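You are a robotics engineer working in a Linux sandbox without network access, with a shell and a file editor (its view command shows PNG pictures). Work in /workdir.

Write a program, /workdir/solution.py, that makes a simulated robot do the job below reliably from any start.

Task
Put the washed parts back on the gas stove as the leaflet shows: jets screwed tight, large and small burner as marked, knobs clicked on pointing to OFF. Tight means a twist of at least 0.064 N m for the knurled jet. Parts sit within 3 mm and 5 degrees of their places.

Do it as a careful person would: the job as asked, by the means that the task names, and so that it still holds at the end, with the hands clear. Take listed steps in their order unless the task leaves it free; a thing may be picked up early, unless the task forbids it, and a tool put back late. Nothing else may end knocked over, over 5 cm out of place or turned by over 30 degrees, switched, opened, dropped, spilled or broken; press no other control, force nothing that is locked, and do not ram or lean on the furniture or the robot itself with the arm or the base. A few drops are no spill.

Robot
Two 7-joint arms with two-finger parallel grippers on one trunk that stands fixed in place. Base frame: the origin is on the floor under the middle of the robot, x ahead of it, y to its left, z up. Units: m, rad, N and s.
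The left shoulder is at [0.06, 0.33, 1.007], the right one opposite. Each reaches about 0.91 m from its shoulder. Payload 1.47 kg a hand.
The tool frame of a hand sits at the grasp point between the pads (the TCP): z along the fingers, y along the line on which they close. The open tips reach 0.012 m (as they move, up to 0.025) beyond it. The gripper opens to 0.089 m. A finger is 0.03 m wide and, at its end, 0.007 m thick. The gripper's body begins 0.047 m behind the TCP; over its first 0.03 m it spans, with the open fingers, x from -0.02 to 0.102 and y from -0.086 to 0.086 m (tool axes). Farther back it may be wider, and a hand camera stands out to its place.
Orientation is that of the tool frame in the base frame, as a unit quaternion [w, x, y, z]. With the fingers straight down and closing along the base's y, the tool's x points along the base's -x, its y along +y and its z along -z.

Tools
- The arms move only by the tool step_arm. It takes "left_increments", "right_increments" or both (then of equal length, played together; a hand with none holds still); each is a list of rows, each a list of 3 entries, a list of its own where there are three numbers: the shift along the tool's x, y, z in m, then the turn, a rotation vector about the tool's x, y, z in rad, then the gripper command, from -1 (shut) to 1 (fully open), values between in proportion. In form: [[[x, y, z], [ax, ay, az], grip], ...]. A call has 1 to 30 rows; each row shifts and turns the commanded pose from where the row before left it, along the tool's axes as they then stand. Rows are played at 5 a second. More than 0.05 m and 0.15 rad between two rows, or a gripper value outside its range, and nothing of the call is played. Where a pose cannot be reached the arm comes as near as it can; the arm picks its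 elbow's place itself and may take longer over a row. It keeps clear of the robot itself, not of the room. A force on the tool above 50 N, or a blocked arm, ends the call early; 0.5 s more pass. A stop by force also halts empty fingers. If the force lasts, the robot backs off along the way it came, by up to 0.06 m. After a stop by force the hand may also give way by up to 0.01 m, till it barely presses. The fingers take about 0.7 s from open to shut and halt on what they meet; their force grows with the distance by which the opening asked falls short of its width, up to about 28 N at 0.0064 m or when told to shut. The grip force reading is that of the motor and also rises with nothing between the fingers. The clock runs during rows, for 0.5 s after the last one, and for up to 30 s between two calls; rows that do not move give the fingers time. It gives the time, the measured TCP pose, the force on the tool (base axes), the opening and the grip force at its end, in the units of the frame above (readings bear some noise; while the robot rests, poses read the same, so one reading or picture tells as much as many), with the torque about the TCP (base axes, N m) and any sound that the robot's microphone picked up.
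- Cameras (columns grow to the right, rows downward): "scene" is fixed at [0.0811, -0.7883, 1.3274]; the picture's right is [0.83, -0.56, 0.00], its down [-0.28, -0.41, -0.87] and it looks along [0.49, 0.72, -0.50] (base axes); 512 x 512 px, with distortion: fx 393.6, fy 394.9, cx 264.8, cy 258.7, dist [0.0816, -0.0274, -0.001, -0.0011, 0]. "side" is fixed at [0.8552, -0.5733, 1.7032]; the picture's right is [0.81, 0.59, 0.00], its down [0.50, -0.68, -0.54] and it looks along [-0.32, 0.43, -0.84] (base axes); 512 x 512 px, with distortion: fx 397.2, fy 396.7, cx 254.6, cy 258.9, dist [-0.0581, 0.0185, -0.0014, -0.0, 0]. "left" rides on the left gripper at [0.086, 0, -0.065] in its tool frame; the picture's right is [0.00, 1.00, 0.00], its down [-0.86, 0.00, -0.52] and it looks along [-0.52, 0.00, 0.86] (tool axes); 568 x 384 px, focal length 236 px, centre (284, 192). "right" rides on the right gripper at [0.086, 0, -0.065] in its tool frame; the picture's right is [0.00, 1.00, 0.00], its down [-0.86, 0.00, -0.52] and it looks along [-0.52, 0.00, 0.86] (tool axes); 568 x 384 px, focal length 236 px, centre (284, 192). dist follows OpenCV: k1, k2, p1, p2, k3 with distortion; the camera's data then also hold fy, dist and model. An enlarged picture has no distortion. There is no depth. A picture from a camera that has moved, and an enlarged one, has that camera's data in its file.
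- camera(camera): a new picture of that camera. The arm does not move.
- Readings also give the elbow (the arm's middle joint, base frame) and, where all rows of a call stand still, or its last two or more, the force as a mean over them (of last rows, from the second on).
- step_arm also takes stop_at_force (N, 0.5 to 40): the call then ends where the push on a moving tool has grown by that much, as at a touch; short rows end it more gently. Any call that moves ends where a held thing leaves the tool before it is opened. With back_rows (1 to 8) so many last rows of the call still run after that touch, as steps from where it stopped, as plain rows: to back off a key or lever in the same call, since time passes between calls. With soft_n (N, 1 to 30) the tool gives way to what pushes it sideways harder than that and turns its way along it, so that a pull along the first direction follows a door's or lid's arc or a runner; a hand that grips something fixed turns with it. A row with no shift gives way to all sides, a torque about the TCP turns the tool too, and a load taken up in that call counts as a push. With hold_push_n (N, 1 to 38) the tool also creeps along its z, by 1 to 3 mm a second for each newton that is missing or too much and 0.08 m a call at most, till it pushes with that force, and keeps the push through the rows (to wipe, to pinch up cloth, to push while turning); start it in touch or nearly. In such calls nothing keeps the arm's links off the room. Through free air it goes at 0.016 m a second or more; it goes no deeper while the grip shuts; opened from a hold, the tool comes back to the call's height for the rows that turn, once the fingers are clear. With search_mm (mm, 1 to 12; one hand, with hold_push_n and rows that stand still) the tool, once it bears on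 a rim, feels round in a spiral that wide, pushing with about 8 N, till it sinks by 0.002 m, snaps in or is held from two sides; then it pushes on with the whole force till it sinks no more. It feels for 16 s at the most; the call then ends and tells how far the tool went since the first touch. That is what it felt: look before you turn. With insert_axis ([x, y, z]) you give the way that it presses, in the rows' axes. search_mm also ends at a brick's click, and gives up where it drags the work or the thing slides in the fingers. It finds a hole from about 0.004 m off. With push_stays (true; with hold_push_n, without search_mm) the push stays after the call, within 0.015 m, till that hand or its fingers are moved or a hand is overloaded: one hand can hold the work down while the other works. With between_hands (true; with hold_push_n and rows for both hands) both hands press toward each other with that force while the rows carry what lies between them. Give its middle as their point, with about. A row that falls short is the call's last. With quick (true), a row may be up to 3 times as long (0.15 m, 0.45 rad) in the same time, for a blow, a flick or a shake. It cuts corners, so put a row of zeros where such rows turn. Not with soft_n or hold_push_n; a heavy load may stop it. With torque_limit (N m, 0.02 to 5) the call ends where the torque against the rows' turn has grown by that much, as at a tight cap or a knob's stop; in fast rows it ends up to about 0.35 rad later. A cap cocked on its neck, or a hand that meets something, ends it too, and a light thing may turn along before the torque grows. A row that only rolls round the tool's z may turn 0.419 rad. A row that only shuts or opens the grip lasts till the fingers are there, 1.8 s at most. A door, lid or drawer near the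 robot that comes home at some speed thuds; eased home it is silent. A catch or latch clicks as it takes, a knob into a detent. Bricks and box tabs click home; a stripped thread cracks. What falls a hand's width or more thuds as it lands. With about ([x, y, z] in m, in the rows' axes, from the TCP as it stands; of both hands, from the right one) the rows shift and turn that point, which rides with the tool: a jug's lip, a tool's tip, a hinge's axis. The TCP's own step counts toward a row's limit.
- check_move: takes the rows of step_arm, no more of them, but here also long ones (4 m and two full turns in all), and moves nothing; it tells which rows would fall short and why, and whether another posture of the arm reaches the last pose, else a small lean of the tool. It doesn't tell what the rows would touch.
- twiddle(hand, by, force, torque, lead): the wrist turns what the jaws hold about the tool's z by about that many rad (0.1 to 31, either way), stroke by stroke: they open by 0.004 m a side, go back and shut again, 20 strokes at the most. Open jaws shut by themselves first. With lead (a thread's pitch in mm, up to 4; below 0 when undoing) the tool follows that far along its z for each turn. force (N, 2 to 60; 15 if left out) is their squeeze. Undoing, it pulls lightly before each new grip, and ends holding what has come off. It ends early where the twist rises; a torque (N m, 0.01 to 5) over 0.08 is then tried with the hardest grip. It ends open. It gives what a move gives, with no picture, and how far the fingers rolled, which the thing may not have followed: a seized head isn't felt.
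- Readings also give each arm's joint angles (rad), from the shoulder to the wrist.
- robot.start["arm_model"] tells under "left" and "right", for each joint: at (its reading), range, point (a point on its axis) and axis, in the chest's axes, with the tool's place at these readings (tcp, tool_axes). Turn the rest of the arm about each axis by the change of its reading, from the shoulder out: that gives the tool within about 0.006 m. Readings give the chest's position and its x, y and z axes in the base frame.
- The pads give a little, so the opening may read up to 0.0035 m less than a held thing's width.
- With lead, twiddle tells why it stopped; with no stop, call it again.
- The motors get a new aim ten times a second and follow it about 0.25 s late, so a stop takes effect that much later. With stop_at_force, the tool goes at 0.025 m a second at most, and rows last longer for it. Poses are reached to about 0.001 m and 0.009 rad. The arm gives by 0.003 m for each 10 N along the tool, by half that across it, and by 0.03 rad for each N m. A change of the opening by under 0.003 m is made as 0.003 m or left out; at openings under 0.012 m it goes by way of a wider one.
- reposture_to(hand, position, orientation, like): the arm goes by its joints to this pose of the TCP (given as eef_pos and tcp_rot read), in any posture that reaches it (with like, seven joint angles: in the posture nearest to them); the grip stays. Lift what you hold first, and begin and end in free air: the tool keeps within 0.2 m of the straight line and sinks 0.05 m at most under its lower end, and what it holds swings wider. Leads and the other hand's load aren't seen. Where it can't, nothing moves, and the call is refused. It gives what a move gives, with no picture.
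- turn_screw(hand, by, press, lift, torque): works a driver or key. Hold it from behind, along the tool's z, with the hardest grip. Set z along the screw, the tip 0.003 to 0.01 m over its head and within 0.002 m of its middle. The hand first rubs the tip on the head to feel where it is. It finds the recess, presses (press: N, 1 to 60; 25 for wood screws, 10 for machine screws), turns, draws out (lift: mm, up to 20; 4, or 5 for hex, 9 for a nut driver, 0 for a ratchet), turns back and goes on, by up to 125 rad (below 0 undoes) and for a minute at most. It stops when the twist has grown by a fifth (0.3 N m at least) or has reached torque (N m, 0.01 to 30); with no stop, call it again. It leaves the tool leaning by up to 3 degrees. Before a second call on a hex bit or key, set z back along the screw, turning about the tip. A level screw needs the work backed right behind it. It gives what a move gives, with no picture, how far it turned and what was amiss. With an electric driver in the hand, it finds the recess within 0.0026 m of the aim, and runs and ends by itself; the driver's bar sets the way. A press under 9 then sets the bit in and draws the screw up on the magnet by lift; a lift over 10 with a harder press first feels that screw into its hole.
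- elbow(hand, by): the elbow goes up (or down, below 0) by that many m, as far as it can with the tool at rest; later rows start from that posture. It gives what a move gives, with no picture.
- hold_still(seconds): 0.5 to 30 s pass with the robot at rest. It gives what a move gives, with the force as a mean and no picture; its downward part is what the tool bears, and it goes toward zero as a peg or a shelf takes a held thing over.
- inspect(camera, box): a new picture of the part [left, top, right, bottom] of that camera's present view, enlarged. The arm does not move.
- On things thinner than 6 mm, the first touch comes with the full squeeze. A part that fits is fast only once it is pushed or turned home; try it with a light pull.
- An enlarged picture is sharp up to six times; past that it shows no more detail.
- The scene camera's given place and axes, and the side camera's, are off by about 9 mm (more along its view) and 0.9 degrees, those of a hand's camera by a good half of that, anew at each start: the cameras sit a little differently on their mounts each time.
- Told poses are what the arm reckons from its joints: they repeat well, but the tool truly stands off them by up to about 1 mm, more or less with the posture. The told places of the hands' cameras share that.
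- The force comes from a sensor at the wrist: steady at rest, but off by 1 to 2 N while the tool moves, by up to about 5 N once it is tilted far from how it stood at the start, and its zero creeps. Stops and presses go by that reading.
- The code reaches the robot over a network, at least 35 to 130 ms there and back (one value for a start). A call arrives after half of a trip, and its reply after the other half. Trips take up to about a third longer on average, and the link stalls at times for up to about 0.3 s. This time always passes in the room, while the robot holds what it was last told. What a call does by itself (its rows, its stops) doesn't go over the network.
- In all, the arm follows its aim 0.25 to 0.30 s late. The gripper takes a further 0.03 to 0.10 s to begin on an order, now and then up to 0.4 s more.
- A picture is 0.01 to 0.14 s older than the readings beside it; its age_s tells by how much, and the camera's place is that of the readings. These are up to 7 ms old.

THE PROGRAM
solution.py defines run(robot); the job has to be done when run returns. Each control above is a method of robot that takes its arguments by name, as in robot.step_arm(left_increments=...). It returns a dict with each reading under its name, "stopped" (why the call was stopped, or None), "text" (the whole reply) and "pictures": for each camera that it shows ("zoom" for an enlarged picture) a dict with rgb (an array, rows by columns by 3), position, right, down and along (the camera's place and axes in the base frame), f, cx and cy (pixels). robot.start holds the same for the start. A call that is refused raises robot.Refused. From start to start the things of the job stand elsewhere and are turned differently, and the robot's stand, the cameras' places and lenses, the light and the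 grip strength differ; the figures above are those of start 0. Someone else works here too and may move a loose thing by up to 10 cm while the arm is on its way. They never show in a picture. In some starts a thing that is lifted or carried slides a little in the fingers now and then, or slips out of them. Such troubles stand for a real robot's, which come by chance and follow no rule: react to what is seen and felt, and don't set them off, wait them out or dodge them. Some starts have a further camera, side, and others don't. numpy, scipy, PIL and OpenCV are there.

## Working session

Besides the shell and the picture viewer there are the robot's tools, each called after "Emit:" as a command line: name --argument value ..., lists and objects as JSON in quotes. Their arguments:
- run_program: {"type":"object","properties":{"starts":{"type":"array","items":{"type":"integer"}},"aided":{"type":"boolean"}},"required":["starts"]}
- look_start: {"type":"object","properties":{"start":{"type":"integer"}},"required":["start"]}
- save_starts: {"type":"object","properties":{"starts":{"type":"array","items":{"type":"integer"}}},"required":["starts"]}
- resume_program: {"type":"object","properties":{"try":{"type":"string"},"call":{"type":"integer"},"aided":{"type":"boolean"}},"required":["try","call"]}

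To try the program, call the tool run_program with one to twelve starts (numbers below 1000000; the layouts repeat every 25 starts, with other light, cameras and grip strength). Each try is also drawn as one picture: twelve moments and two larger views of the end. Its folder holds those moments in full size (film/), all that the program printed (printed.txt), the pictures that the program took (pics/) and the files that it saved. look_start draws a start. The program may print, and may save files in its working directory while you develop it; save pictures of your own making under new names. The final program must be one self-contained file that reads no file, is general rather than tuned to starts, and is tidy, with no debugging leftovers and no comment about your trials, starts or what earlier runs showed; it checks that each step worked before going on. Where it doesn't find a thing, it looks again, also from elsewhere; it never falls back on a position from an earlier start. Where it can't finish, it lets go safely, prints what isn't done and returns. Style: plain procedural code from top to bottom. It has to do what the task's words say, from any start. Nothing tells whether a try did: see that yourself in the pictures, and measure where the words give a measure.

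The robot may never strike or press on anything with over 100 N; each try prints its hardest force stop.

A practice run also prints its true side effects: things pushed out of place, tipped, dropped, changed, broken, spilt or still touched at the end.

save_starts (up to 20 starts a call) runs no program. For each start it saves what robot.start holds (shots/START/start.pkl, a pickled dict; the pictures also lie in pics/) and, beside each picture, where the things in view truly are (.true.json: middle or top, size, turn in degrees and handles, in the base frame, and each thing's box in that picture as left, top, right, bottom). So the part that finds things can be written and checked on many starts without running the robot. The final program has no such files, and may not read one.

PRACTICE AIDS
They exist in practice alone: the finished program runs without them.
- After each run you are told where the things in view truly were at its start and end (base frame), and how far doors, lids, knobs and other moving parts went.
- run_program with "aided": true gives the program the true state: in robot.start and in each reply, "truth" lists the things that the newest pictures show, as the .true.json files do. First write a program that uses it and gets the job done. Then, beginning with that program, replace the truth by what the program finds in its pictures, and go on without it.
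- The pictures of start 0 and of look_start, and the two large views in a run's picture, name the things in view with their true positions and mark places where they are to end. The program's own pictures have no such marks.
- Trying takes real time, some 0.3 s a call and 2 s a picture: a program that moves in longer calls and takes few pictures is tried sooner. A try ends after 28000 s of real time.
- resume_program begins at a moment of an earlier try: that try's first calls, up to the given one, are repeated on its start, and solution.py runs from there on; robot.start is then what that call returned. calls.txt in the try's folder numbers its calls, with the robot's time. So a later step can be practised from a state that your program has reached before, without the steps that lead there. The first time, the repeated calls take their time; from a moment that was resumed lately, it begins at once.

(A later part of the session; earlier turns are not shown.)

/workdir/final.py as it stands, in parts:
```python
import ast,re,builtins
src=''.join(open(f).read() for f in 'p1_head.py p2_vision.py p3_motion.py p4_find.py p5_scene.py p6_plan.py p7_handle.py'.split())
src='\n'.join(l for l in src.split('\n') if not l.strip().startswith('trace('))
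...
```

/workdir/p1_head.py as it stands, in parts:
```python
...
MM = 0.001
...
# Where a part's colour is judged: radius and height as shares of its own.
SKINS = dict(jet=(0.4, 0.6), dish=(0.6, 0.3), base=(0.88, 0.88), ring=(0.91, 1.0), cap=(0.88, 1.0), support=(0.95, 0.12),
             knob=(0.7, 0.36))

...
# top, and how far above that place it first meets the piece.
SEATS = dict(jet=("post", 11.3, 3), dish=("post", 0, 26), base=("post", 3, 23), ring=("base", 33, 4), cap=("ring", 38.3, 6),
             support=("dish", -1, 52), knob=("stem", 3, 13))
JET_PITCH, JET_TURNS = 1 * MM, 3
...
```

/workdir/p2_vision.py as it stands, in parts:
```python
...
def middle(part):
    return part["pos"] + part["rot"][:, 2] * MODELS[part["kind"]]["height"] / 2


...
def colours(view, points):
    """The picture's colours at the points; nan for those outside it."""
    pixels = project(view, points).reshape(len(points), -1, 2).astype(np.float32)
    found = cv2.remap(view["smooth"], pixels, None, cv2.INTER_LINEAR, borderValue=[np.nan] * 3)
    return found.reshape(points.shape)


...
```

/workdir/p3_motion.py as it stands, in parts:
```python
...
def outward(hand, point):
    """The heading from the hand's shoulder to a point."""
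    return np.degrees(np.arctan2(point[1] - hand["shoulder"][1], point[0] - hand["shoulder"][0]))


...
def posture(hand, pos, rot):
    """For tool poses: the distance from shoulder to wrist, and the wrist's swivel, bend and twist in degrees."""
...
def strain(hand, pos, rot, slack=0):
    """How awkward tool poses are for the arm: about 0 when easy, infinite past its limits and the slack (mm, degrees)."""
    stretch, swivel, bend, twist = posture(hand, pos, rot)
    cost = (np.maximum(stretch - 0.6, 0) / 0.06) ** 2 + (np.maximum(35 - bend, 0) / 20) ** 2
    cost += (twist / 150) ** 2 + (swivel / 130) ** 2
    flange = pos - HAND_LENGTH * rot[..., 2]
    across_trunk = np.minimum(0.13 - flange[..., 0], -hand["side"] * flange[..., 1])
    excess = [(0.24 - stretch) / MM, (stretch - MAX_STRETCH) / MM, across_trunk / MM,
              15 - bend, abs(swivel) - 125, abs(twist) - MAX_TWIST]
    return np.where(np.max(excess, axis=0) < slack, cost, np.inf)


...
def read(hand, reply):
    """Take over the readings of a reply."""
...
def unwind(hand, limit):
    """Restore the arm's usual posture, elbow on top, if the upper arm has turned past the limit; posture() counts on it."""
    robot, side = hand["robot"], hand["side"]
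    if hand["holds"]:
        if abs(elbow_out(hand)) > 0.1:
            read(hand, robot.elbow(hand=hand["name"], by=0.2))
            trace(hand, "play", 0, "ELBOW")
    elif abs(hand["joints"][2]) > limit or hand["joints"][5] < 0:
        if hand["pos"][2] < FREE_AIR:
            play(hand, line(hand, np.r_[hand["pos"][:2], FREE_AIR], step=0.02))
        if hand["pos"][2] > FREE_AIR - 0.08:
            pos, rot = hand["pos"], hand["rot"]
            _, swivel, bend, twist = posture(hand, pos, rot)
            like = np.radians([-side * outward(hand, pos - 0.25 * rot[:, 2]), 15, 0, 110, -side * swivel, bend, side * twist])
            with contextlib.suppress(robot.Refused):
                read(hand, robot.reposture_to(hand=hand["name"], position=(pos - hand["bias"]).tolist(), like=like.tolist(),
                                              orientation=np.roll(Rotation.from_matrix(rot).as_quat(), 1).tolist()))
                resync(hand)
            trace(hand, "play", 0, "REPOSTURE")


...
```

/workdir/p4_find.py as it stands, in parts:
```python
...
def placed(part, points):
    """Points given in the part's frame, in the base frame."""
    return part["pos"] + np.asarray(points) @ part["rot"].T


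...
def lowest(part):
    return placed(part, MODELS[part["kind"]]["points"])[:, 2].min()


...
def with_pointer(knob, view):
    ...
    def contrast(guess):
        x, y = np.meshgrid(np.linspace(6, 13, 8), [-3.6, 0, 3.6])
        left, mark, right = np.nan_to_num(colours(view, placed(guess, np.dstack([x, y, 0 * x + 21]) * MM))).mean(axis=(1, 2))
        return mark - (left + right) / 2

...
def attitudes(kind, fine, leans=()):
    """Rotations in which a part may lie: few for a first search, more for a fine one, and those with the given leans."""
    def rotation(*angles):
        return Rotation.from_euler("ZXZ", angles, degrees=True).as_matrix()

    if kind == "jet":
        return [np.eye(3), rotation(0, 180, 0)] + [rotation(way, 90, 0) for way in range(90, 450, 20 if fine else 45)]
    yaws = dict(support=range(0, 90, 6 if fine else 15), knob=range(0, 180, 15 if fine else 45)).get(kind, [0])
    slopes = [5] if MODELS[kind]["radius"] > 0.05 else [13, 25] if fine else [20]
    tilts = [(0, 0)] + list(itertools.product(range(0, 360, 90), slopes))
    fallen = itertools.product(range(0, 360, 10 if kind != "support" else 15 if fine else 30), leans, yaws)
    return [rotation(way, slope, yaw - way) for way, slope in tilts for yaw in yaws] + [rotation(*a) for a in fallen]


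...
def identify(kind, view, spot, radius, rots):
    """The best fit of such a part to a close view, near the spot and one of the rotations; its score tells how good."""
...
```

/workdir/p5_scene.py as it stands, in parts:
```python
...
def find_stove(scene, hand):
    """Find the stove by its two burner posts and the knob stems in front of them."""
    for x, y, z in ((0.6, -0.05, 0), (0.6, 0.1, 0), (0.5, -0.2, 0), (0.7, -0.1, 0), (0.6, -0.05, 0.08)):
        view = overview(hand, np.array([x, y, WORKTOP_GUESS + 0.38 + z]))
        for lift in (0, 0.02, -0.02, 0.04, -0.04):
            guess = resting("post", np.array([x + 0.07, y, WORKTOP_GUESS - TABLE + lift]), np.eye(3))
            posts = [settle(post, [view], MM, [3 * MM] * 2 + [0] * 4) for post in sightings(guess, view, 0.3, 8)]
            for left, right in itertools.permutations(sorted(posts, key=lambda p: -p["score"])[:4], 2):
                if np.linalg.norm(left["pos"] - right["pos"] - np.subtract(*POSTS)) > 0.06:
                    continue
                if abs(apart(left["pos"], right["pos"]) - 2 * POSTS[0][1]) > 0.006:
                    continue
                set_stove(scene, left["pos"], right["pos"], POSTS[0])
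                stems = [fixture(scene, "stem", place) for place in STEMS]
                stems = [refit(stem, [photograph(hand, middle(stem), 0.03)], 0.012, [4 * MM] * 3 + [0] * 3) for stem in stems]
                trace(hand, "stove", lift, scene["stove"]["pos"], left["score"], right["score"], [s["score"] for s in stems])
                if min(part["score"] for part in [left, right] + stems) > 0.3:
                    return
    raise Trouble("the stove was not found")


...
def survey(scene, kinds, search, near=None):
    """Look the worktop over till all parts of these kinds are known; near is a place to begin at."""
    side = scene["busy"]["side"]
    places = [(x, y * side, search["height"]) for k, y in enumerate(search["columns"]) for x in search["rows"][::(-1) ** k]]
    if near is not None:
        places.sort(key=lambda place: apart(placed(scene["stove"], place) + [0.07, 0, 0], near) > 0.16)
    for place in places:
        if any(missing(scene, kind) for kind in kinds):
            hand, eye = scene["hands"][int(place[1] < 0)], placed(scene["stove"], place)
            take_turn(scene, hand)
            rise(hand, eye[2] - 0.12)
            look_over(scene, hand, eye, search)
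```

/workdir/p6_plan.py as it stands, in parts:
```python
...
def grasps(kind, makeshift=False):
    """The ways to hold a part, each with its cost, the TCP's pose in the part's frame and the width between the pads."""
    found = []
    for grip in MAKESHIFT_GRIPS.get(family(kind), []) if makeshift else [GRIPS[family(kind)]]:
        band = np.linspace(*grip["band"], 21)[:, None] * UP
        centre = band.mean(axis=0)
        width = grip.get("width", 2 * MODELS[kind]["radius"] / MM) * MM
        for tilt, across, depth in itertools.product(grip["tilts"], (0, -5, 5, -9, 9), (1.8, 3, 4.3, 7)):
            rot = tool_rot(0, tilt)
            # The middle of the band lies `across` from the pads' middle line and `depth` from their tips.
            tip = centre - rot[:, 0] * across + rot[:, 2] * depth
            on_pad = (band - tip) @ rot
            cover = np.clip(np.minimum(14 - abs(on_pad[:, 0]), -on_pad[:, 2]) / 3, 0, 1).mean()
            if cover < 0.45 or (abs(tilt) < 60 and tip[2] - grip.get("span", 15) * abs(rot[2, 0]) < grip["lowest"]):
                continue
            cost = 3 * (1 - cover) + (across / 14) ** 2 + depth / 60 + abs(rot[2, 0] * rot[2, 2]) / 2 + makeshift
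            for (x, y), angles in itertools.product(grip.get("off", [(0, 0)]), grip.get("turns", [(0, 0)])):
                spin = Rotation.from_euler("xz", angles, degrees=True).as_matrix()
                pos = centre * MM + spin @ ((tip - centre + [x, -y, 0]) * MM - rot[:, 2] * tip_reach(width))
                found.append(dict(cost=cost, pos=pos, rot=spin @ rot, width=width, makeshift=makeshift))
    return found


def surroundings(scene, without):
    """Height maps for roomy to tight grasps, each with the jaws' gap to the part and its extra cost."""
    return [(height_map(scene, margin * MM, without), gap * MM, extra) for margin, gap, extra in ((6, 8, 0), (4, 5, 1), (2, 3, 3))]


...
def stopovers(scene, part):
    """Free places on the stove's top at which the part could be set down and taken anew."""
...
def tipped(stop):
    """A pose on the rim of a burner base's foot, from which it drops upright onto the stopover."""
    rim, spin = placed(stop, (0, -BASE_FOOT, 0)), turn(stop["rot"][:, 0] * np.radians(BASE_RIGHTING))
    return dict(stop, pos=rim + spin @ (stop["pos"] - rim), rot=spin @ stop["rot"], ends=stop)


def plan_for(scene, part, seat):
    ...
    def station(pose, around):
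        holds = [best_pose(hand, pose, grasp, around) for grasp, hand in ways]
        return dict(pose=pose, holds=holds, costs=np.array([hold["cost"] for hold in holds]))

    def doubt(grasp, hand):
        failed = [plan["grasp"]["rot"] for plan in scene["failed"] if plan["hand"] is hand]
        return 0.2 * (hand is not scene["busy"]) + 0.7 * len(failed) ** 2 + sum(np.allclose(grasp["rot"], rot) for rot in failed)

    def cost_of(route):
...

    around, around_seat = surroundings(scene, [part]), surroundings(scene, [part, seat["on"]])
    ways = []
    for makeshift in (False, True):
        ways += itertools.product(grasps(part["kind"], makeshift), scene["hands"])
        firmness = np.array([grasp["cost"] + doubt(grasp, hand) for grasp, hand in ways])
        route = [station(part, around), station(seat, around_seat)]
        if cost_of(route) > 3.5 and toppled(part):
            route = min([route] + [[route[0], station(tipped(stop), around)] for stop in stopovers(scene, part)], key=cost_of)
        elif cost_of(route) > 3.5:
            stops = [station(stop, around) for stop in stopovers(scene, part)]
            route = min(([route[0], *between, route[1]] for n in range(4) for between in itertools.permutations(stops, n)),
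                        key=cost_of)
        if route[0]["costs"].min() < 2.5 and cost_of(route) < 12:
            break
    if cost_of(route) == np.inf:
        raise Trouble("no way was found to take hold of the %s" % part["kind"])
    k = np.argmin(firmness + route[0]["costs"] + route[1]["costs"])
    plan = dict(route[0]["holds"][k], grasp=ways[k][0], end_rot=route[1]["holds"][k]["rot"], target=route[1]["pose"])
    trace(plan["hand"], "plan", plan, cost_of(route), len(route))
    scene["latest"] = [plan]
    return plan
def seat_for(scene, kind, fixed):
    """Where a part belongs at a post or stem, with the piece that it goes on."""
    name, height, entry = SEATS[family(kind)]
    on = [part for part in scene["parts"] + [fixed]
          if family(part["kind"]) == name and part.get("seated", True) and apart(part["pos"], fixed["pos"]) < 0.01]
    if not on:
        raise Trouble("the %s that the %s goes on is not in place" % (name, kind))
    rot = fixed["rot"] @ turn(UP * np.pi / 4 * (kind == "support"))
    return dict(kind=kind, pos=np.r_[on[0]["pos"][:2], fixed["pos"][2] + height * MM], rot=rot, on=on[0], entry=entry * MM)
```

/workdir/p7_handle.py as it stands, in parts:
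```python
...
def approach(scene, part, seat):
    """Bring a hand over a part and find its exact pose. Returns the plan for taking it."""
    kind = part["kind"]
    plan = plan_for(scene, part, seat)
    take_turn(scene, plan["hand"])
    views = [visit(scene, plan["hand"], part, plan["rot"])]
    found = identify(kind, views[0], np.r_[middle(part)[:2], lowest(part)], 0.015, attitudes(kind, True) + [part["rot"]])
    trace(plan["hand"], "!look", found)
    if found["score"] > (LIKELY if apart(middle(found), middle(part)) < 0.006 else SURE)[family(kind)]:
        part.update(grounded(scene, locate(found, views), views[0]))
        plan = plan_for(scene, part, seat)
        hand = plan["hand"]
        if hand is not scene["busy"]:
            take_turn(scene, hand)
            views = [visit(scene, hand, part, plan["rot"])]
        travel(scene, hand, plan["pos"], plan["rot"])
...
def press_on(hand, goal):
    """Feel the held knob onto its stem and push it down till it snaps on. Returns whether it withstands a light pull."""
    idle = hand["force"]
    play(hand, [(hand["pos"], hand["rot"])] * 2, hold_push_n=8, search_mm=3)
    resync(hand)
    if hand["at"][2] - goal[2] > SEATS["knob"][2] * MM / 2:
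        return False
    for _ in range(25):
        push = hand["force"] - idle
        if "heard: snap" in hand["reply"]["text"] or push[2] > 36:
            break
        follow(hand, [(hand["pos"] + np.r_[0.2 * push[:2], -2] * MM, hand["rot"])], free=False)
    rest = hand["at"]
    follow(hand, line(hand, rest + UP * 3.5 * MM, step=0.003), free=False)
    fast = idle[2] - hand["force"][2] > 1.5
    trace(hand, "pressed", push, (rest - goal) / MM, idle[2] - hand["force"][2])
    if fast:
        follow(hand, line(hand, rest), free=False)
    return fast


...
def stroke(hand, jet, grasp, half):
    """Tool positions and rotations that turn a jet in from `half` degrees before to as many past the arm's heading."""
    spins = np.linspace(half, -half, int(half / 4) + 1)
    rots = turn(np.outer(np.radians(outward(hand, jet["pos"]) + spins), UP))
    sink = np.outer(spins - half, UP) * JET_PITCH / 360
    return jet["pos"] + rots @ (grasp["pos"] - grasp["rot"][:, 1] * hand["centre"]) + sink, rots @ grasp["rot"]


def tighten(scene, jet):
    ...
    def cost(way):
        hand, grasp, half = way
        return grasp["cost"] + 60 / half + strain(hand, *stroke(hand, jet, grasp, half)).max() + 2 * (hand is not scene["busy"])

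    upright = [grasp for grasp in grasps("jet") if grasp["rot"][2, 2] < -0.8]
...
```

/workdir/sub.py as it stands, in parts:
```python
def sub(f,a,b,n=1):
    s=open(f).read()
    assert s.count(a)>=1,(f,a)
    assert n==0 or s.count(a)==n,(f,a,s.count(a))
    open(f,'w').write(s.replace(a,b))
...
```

```bash
cd /workdir && cat dry.py | head -120
```

```text
# dry run of the whole job on the posture model; random layouts
import sys,time,pickle,tr,collections
for f in 'p1_head p2_vision p3_motion p4_find p5_scene p6_plan p7_handle'.split(): exec(open(f+'.py').read())
import traceback
np.set_printoptions(precision=3,suppress=True,linewidth=200)
KIND={'knurled jet':'jet','drip dish':'dish','gas knob':'knob','pan support':'support'}
def kind(n): return KIND.get(n) or n.replace('burner ','').replace('flame ','')
LOG=[];CUR={}
def trace(h,tag,*a):
    if tag=='strokes': CUR['w']=0.015
    if tag=='plan': CUR['w']=a[0]['grasp']['width'];CUR['ms']=CUR.get('ms',0)+a[0]['grasp']['makeshift'];CUR['plan']=(a[1],a[2]);CUR['n']=max(CUR.get('n',0),a[2]);CUR['cost']=max(CUR.get('cost',0),a[1])
def play(hand,poses,**o):
    if 'torque_limit' in o:
        CUR['strokes']=CUR.get('strokes',0)+1
        if CUR['strokes']>20: CUR['strokes']=0
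    P,R=map(np.array,zip(*poses));s,sw,b,tw=posture(hand,P,R)
    bad=(s<0.2)|(b<9)|(abs(tw)>172)|(abs(sw)>150)|(s>0.646)
    if bad.any():
        i=np.argmax(bad);st=[f.name for f in traceback.extract_stack() if f.name not in('play','follow','<module>','move','advance','job','run_one')]
        LOG.append('%s %s %s p%s h%.0f t%.0f s%.3f sw%.0f b%.0f tw%.0f'%(CUR['kind'],hand['name'][0],'>'.join(st),P[i],heading_of(R[i]),tilt_of(R[i]),s[i],sw[i],b.min(),tw[i]))
    k=-1
    if 'torque_limit' in o: k=0
    hand.update(pos=P[k],rot=R[k],at=P[k],axes=R[k],joints=[0,0,0,0,0,1,hand['side']*np.radians(tw[k])])
    hand['opening']=CUR.get('w',0.015) if hand['grip']==-1 else (hand['grip']+1)*FULL_OPENING/2
    return True
def unwind(*a): pass
def photograph(hand,*a): return dict(eye=hand['at']+hand['axes']@CAMERA_AT)
def identify(kind,view,spot,r,rots): return dict(min((p for p in SC['parts'] if p['kind']==kind),key=lambda p:apart(middle(p),spot)),score=1)
def refit(p,*a): return dict(p,score=1)
def locate(p,*a): return dict(p,score=1)
def grounded(s,p,v): return p
def measure_hold(h): pass
def merit(*a): return 1
def with_pointer(p,v): return p
def survey(*a,**k): pass
def press_on(h,g): play(h,[(g,h['rot'])]);return True
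def make_scene(n,rng,mode):
    s=pickle.load(open(f'shots/{n}/start.pkl','rb'))
    class R: start=dict(s,stopped=None,text='')
    T=tr.truth(n);c=np.array([t for t in T if 'stove' in t['name']][0]['centre'])
    o=np.array([c[0]+0.03,c[1],0.808])
    sh=np.r_[rng.uniform(0.599,0.729)-c[0],rng.uniform(-0.116,-0.01)-c[1],0] if mode else np.zeros(3)
    scene=dict(hands=[make_hand(R,'left'),make_hand(R,'right')],stove=dict(pos=o+sh,rot=np.eye(3)),parts=[],failed=[],mishap=None)
    scene['busy']=scene['hands'][1];o=o+sh
    def free(p):
        r=MODELS[p['kind']]['radius']
        return all(apart(middle(p),middle(q))>r+MODELS[q['kind']]['radius']+0.012 for q in scene['parts'])
    T=[t for t in T if kind(t['name']) in STOCK]
    for k in STOCK:
        ts=[t for t in T if kind(t['name'])==k]
        while len(ts)<STOCK[k]: ts.append(dict(centre=[o[0]-sh[0]-0.2,o[1]-sh[1]+0.1,0],tilt=0,yaw=0))
        for t in ts:
            for tries in range(200):
                xy=np.array(t['centre'][:2])+sh[:2]-o[:2];r=MODELS[k]['radius']
                yaw=rng.uniform(0,360) if mode or k=='jet' else t['yaw']+(45 if k=='support' else 90 if k=='knob' else 0)
                if mode and k in('jet','knob'):
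                    xy=np.array([rng.uniform(-0.28,-0.159-r-0.004),rng.uniform(-0.2,0.2) if rng.random()<0.85 else rng.uniform(-0.42,0.42)])
                    if abs(xy[1])<0.042+r and -0.222-r<xy[0]<-0.196+r: continue
                elif mode and r<0.04: xy=xy+rng.uniform(-0.03,0.03,2)
                rot=turn(UP*np.radians(yaw));z=0.75;over=-0.244-xy[0]
                if k=='jet':
                    u=rng.random()
                    if over>-0.004:
                        if over<0.008: xy[0]-=0.012
                        z=0.74
                        if mode or t['tilt']: rot=rot@(turn([0,np.pi/2,0]) if (u<0.5 if mode else t['tilt']==90) else turn([np.pi,0,0]) if u<0.85 else np.eye(3))
                        if lean(rot)>80 and lean(rot)<100 and over<0.014: xy[0]-=0.004
                elif over>r: z=0.74
                elif over>0 and r<0.04:
                    rot=turn([0,-np.arcsin(min(0.010/(r+over),0.56)),0])@rot;z=0.74
                p=dict(resting(k,np.r_[xy+o[:2],z],rot),seated=False)
                if free(p) or not mode: break
            scene['parts'].append(p)
    return scene
def run_one(n,seed,mode,only=None):
    global SC
    SC=scene=make_scene(n,np.random.default_rng(seed),mode);LOG.clear();CUR['kind']='jet'
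    for h in scene['hands']:
        h.update(pos=np.array([0.42,0.45*h['side'],1.06]),rot=tool_rot(0,0));play(h,[(h['pos'],h['rot'])])
    jobs=[(name if name in STOCK else size+' '+name,fixture(scene,*(('stem',stem) if name=='knob' else ('post',post)))) for name,(size,post,stem) in itertools.product(SEATS,zip(('large','small'),POSTS,STEMS))]
    out=[]
    for k,fx in jobs:
        CUR.update(kind=k,n=0,cost=0);seat=seat_for(scene,k,fx);p=choose(scene,seat)
        desc='%s at %s lean %.0f yaw %.0f'%(k,in_stove_frame(scene,middle(p)),lean(p['rot']),np.degrees(np.arctan2(p['rot'][1,0],p['rot'][0,0])))
        try:
            if only and family(k) not in only: raise StopIteration
            for i in range(6):
                if done(scene,k,fx): break
                advance(scene,k,fx)
            else: raise Trouble('loops')
            if CUR['n']>3 or CUR['cost']>9: out.append('  long route %d cost %.1f %s'%(CUR['n'],CUR['cost'],desc))
        except (Trouble,StopIteration) as e:
            if isinstance(e,Trouble): out.append('  FAIL %s: %s'%(desc,e))
            for h in scene['hands']: h.update(holds=None,grip=1.0)
            if not any(q['kind']==k and not q['seated'] for q in scene['parts']) or missing(scene,k): scene['parts'].append(p)
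            q=choose(scene,seat);q.update(pos=seat['pos'],rot=seat['rot'],seated=True,tight=True)
    if not only: review(scene,jobs)
    out+=['  '+l for l in dict.fromkeys(LOG)][:4]
    if out: print('---',n,seed,scene['stove']['pos'][:2]);print('\n'.join(out),flush=True)
if __name__=='__main__':
    mode=int(sys.argv[1]);only=sys.argv[4].split(',') if len(sys.argv)>4 else None
    for seed in range(int(sys.argv[2]),int(sys.argv[3])): run_one(seed%25,seed,mode,only)
```

```bash
cd /workdir && python - <<'E'
from sub import *
sub('p1_head.py','''SKINS = dict(jet=(0.4, 0.6), dish=(0.6, 0.3), base=(0.88, 0.88), ring=(0.91, 1.0), cap=(0.88, 1.0), support=(0.95, 0.12),
             knob=(0.7, 0.36))''','''SKINS = dict(jet=(0.4, 0.6), dish=(0.6, 0.3), base=(0.88, 0.88), ring=(0.91, 1.0), cap=(0.88, 1.0),
             support=(0.95, 0.12), knob=(0.7, 0.36))''')
sub('p1_head.py','''ring=("base", 33, 4), cap=("ring", 38.3, 6),
             support=''','''ring=("base", 33, 4),
             cap=("ring", 38.3, 6), support=''')
sub('p3_motion.py','How awkward tool poses are for the arm: about 0 when easy, infinite past its limits and the slack (mm, degrees).','How awkward tool poses are for the arm: about 0 when easy, infinite past its limits plus slack (mm, degrees).')
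sub('p3_motion.py',"Restore the arm's usual posture, elbow on top, if the upper arm has turned past the limit; posture() counts on it.","Put the elbow back on top, as posture() assumes, if the upper arm has turned past the limit.")
sub('p3_motion.py','''            like = np.radians([-side * outward(hand, pos - 0.25 * rot[:, 2]), 15, 0, 110, -side * swivel, bend, side * twist])
            with contextlib.suppress(robot.Refused):
                read(hand, robot.reposture_to(hand=hand["name"], position=(pos - hand["bias"]).tolist(), like=like.tolist(),
                                              orientation=np.roll(Rotation.from_matrix(rot).as_quat(), 1).tolist()))
''','''            heading = outward(hand, pos - 0.25 * rot[:, 2])
            like = np.radians([-side * heading, 15, 0, 110, -side * swivel, bend, side * twist])
            quaternion = np.roll(Rotation.from_matrix(rot).as_quat(), 1)
            with contextlib.suppress(robot.Refused):
                read(hand, robot.reposture_to(hand=hand["name"], position=(pos - hand["bias"]).tolist(),
                                              orientation=quaternion.tolist(), like=like.tolist()))
''')
sub('p4_find.py','''        left, mark, right = np.nan_to_num(colours(view, placed(guess, np.dstack([x, y, 0 * x + 21]) * MM))).mean(axis=(1, 2))
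''','''        top = placed(guess, np.dstack([x, y, 0 * x + 21]) * MM)
        left, mark, right = np.nan_to_num(colours(view, top)).mean(axis=(1, 2))
''')
sub('p4_find.py','Rotations in which a part may lie: few for a first search, more for a fine one, and those with the given leans.','Rotations in which a part may lie: few for a first search, more for a fine one, and some with these leans.')
sub('p5_scene.py','''[4 * MM] * 3 + [0] * 3) for stem in stems]''','''[4 * MM] * 3 + [0] * 3)
                         for stem in stems]''')
sub('p5_scene.py','''search["height"]) for k, y in''','''search["height"])
              for k, y in''')
sub('p6_plan.py',"The ways to hold a part, each with its cost, the TCP's pose in the part's frame and the width between the pads.","The ways to hold a part, each with its cost, the TCP's pose in the part's frame and the jaws' width.")
sub('p6_plan.py','''gap * MM, extra) for margin''','''gap * MM, extra)
            for margin''')
sub('p6_plan.py','''        return 0.2 * (hand is not scene["busy"]) + 0.7 * len(failed) ** 2 + sum(np.allclose(grasp["rot"], rot) for rot in failed)
''','''        alike = sum(np.allclose(grasp["rot"], rot) for rot in failed)
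        return 0.2 * (hand is not scene["busy"]) + 0.7 * len(failed) ** 2 + alike
''')
sub('p6_plan.py','''            route = min([route] + [[route[0], station(tipped(stop), around)] for stop in stopovers(scene, part)], key=cost_of)
''','''            stops = [station(tipped(stop), around) for stop in stopovers(scene, part)]
            route = min([route] + [[route[0], stop] for stop in stops], key=cost_of)
''')
sub('p6_plan.py','''            route = min(([route[0], *between, route[1]] for n in range(4) for between in itertools.permutations(stops, n)),
                        key=cost_of)
''','''            detours = [detour for n in range(4) for detour in itertools.permutations(stops, n)]
            route = min(([route[0], *detour, route[1]] for detour in detours), key=cost_of)
''')
sub('p6_plan.py','''    return dict(kind=kind, pos=np.r_[on[0]["pos"][:2], fixed["pos"][2] + height * MM], rot=rot, on=on[0], entry=entry * MM)''','''    pos = np.r_[on[0]["pos"][:2], fixed["pos"][2] + height * MM]
    return dict(kind=kind, pos=pos, rot=rot, on=on[0], entry=entry * MM)''')
sub('p7_handle.py','''    found = identify(kind, views[0], np.r_[middle(part)[:2], lowest(part)], 0.015, attitudes(kind, True) + [part["rot"]])
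''','''    spot = np.r_[middle(part)[:2], lowest(part)]
    found = identify(kind, views[0], spot, 0.015, attitudes(kind, True) + [part["rot"]])
''')
sub('p7_handle.py','Feel the held knob onto its stem and push it down till it snaps on. Returns whether it withstands a light pull.','Feel the held knob onto its stem and push till it snaps on. Returns whether it withstands a light pull.')
sub('p7_handle.py','''        return grasp["cost"] + 60 / half + strain(hand, *stroke(hand, jet, grasp, half)).max() + 2 * (hand is not scene["busy"])
''','''        awkward = strain(hand, *stroke(hand, jet, grasp, half)).max()
        return grasp["cost"] + 60 / half + awkward + 2 * (hand is not scene["busy"])
''')
E
python final.py; nproc; export OMP_NUM_THREADS=1; for a in "0 7" "7 13" "13 19" "19 25"; do (timeout 550 python dry.py 0 $a > "dry_${a// /_}.txt" 2>&1 &) ; done; sleep 200; cat dry_0_7.txt dry_7_13.txt dry_13_19.txt dry_19_25.txt; pgrep -f dry.py
```

```text
unused top: {'run'}
1641 lines; long: []
[]
2
--- 8 8 [ 0.749 -0.06 ]
  long route 4 cost 10.7 jet at [-0.262 -0.182 -0.061] lean 90 yaw 118
--- 11 11 [ 0.646 -0.047]
  long route 4 cost 8.4 jet at [-0.276 -0.173 -0.059] lean 180 yaw 46
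--- 17 17 [ 0.699 -0.06 ]
  long route 4 cost 9.1 jet at [-0.274 -0.042 -0.059] lean 180 yaw -159
--- 23 23 [ 0.699 -0.01 ]
  long route 4 cost 8.5 jet at [-0.277  0.108 -0.059] lean 180 yaw 46
```

```bash
cd /workdir && mkdir -p bak034 && cp p[1-7]_*.py bak034/ && cp solution.py sol_034.py && grep -c trace solution.py
```

```text
0
```

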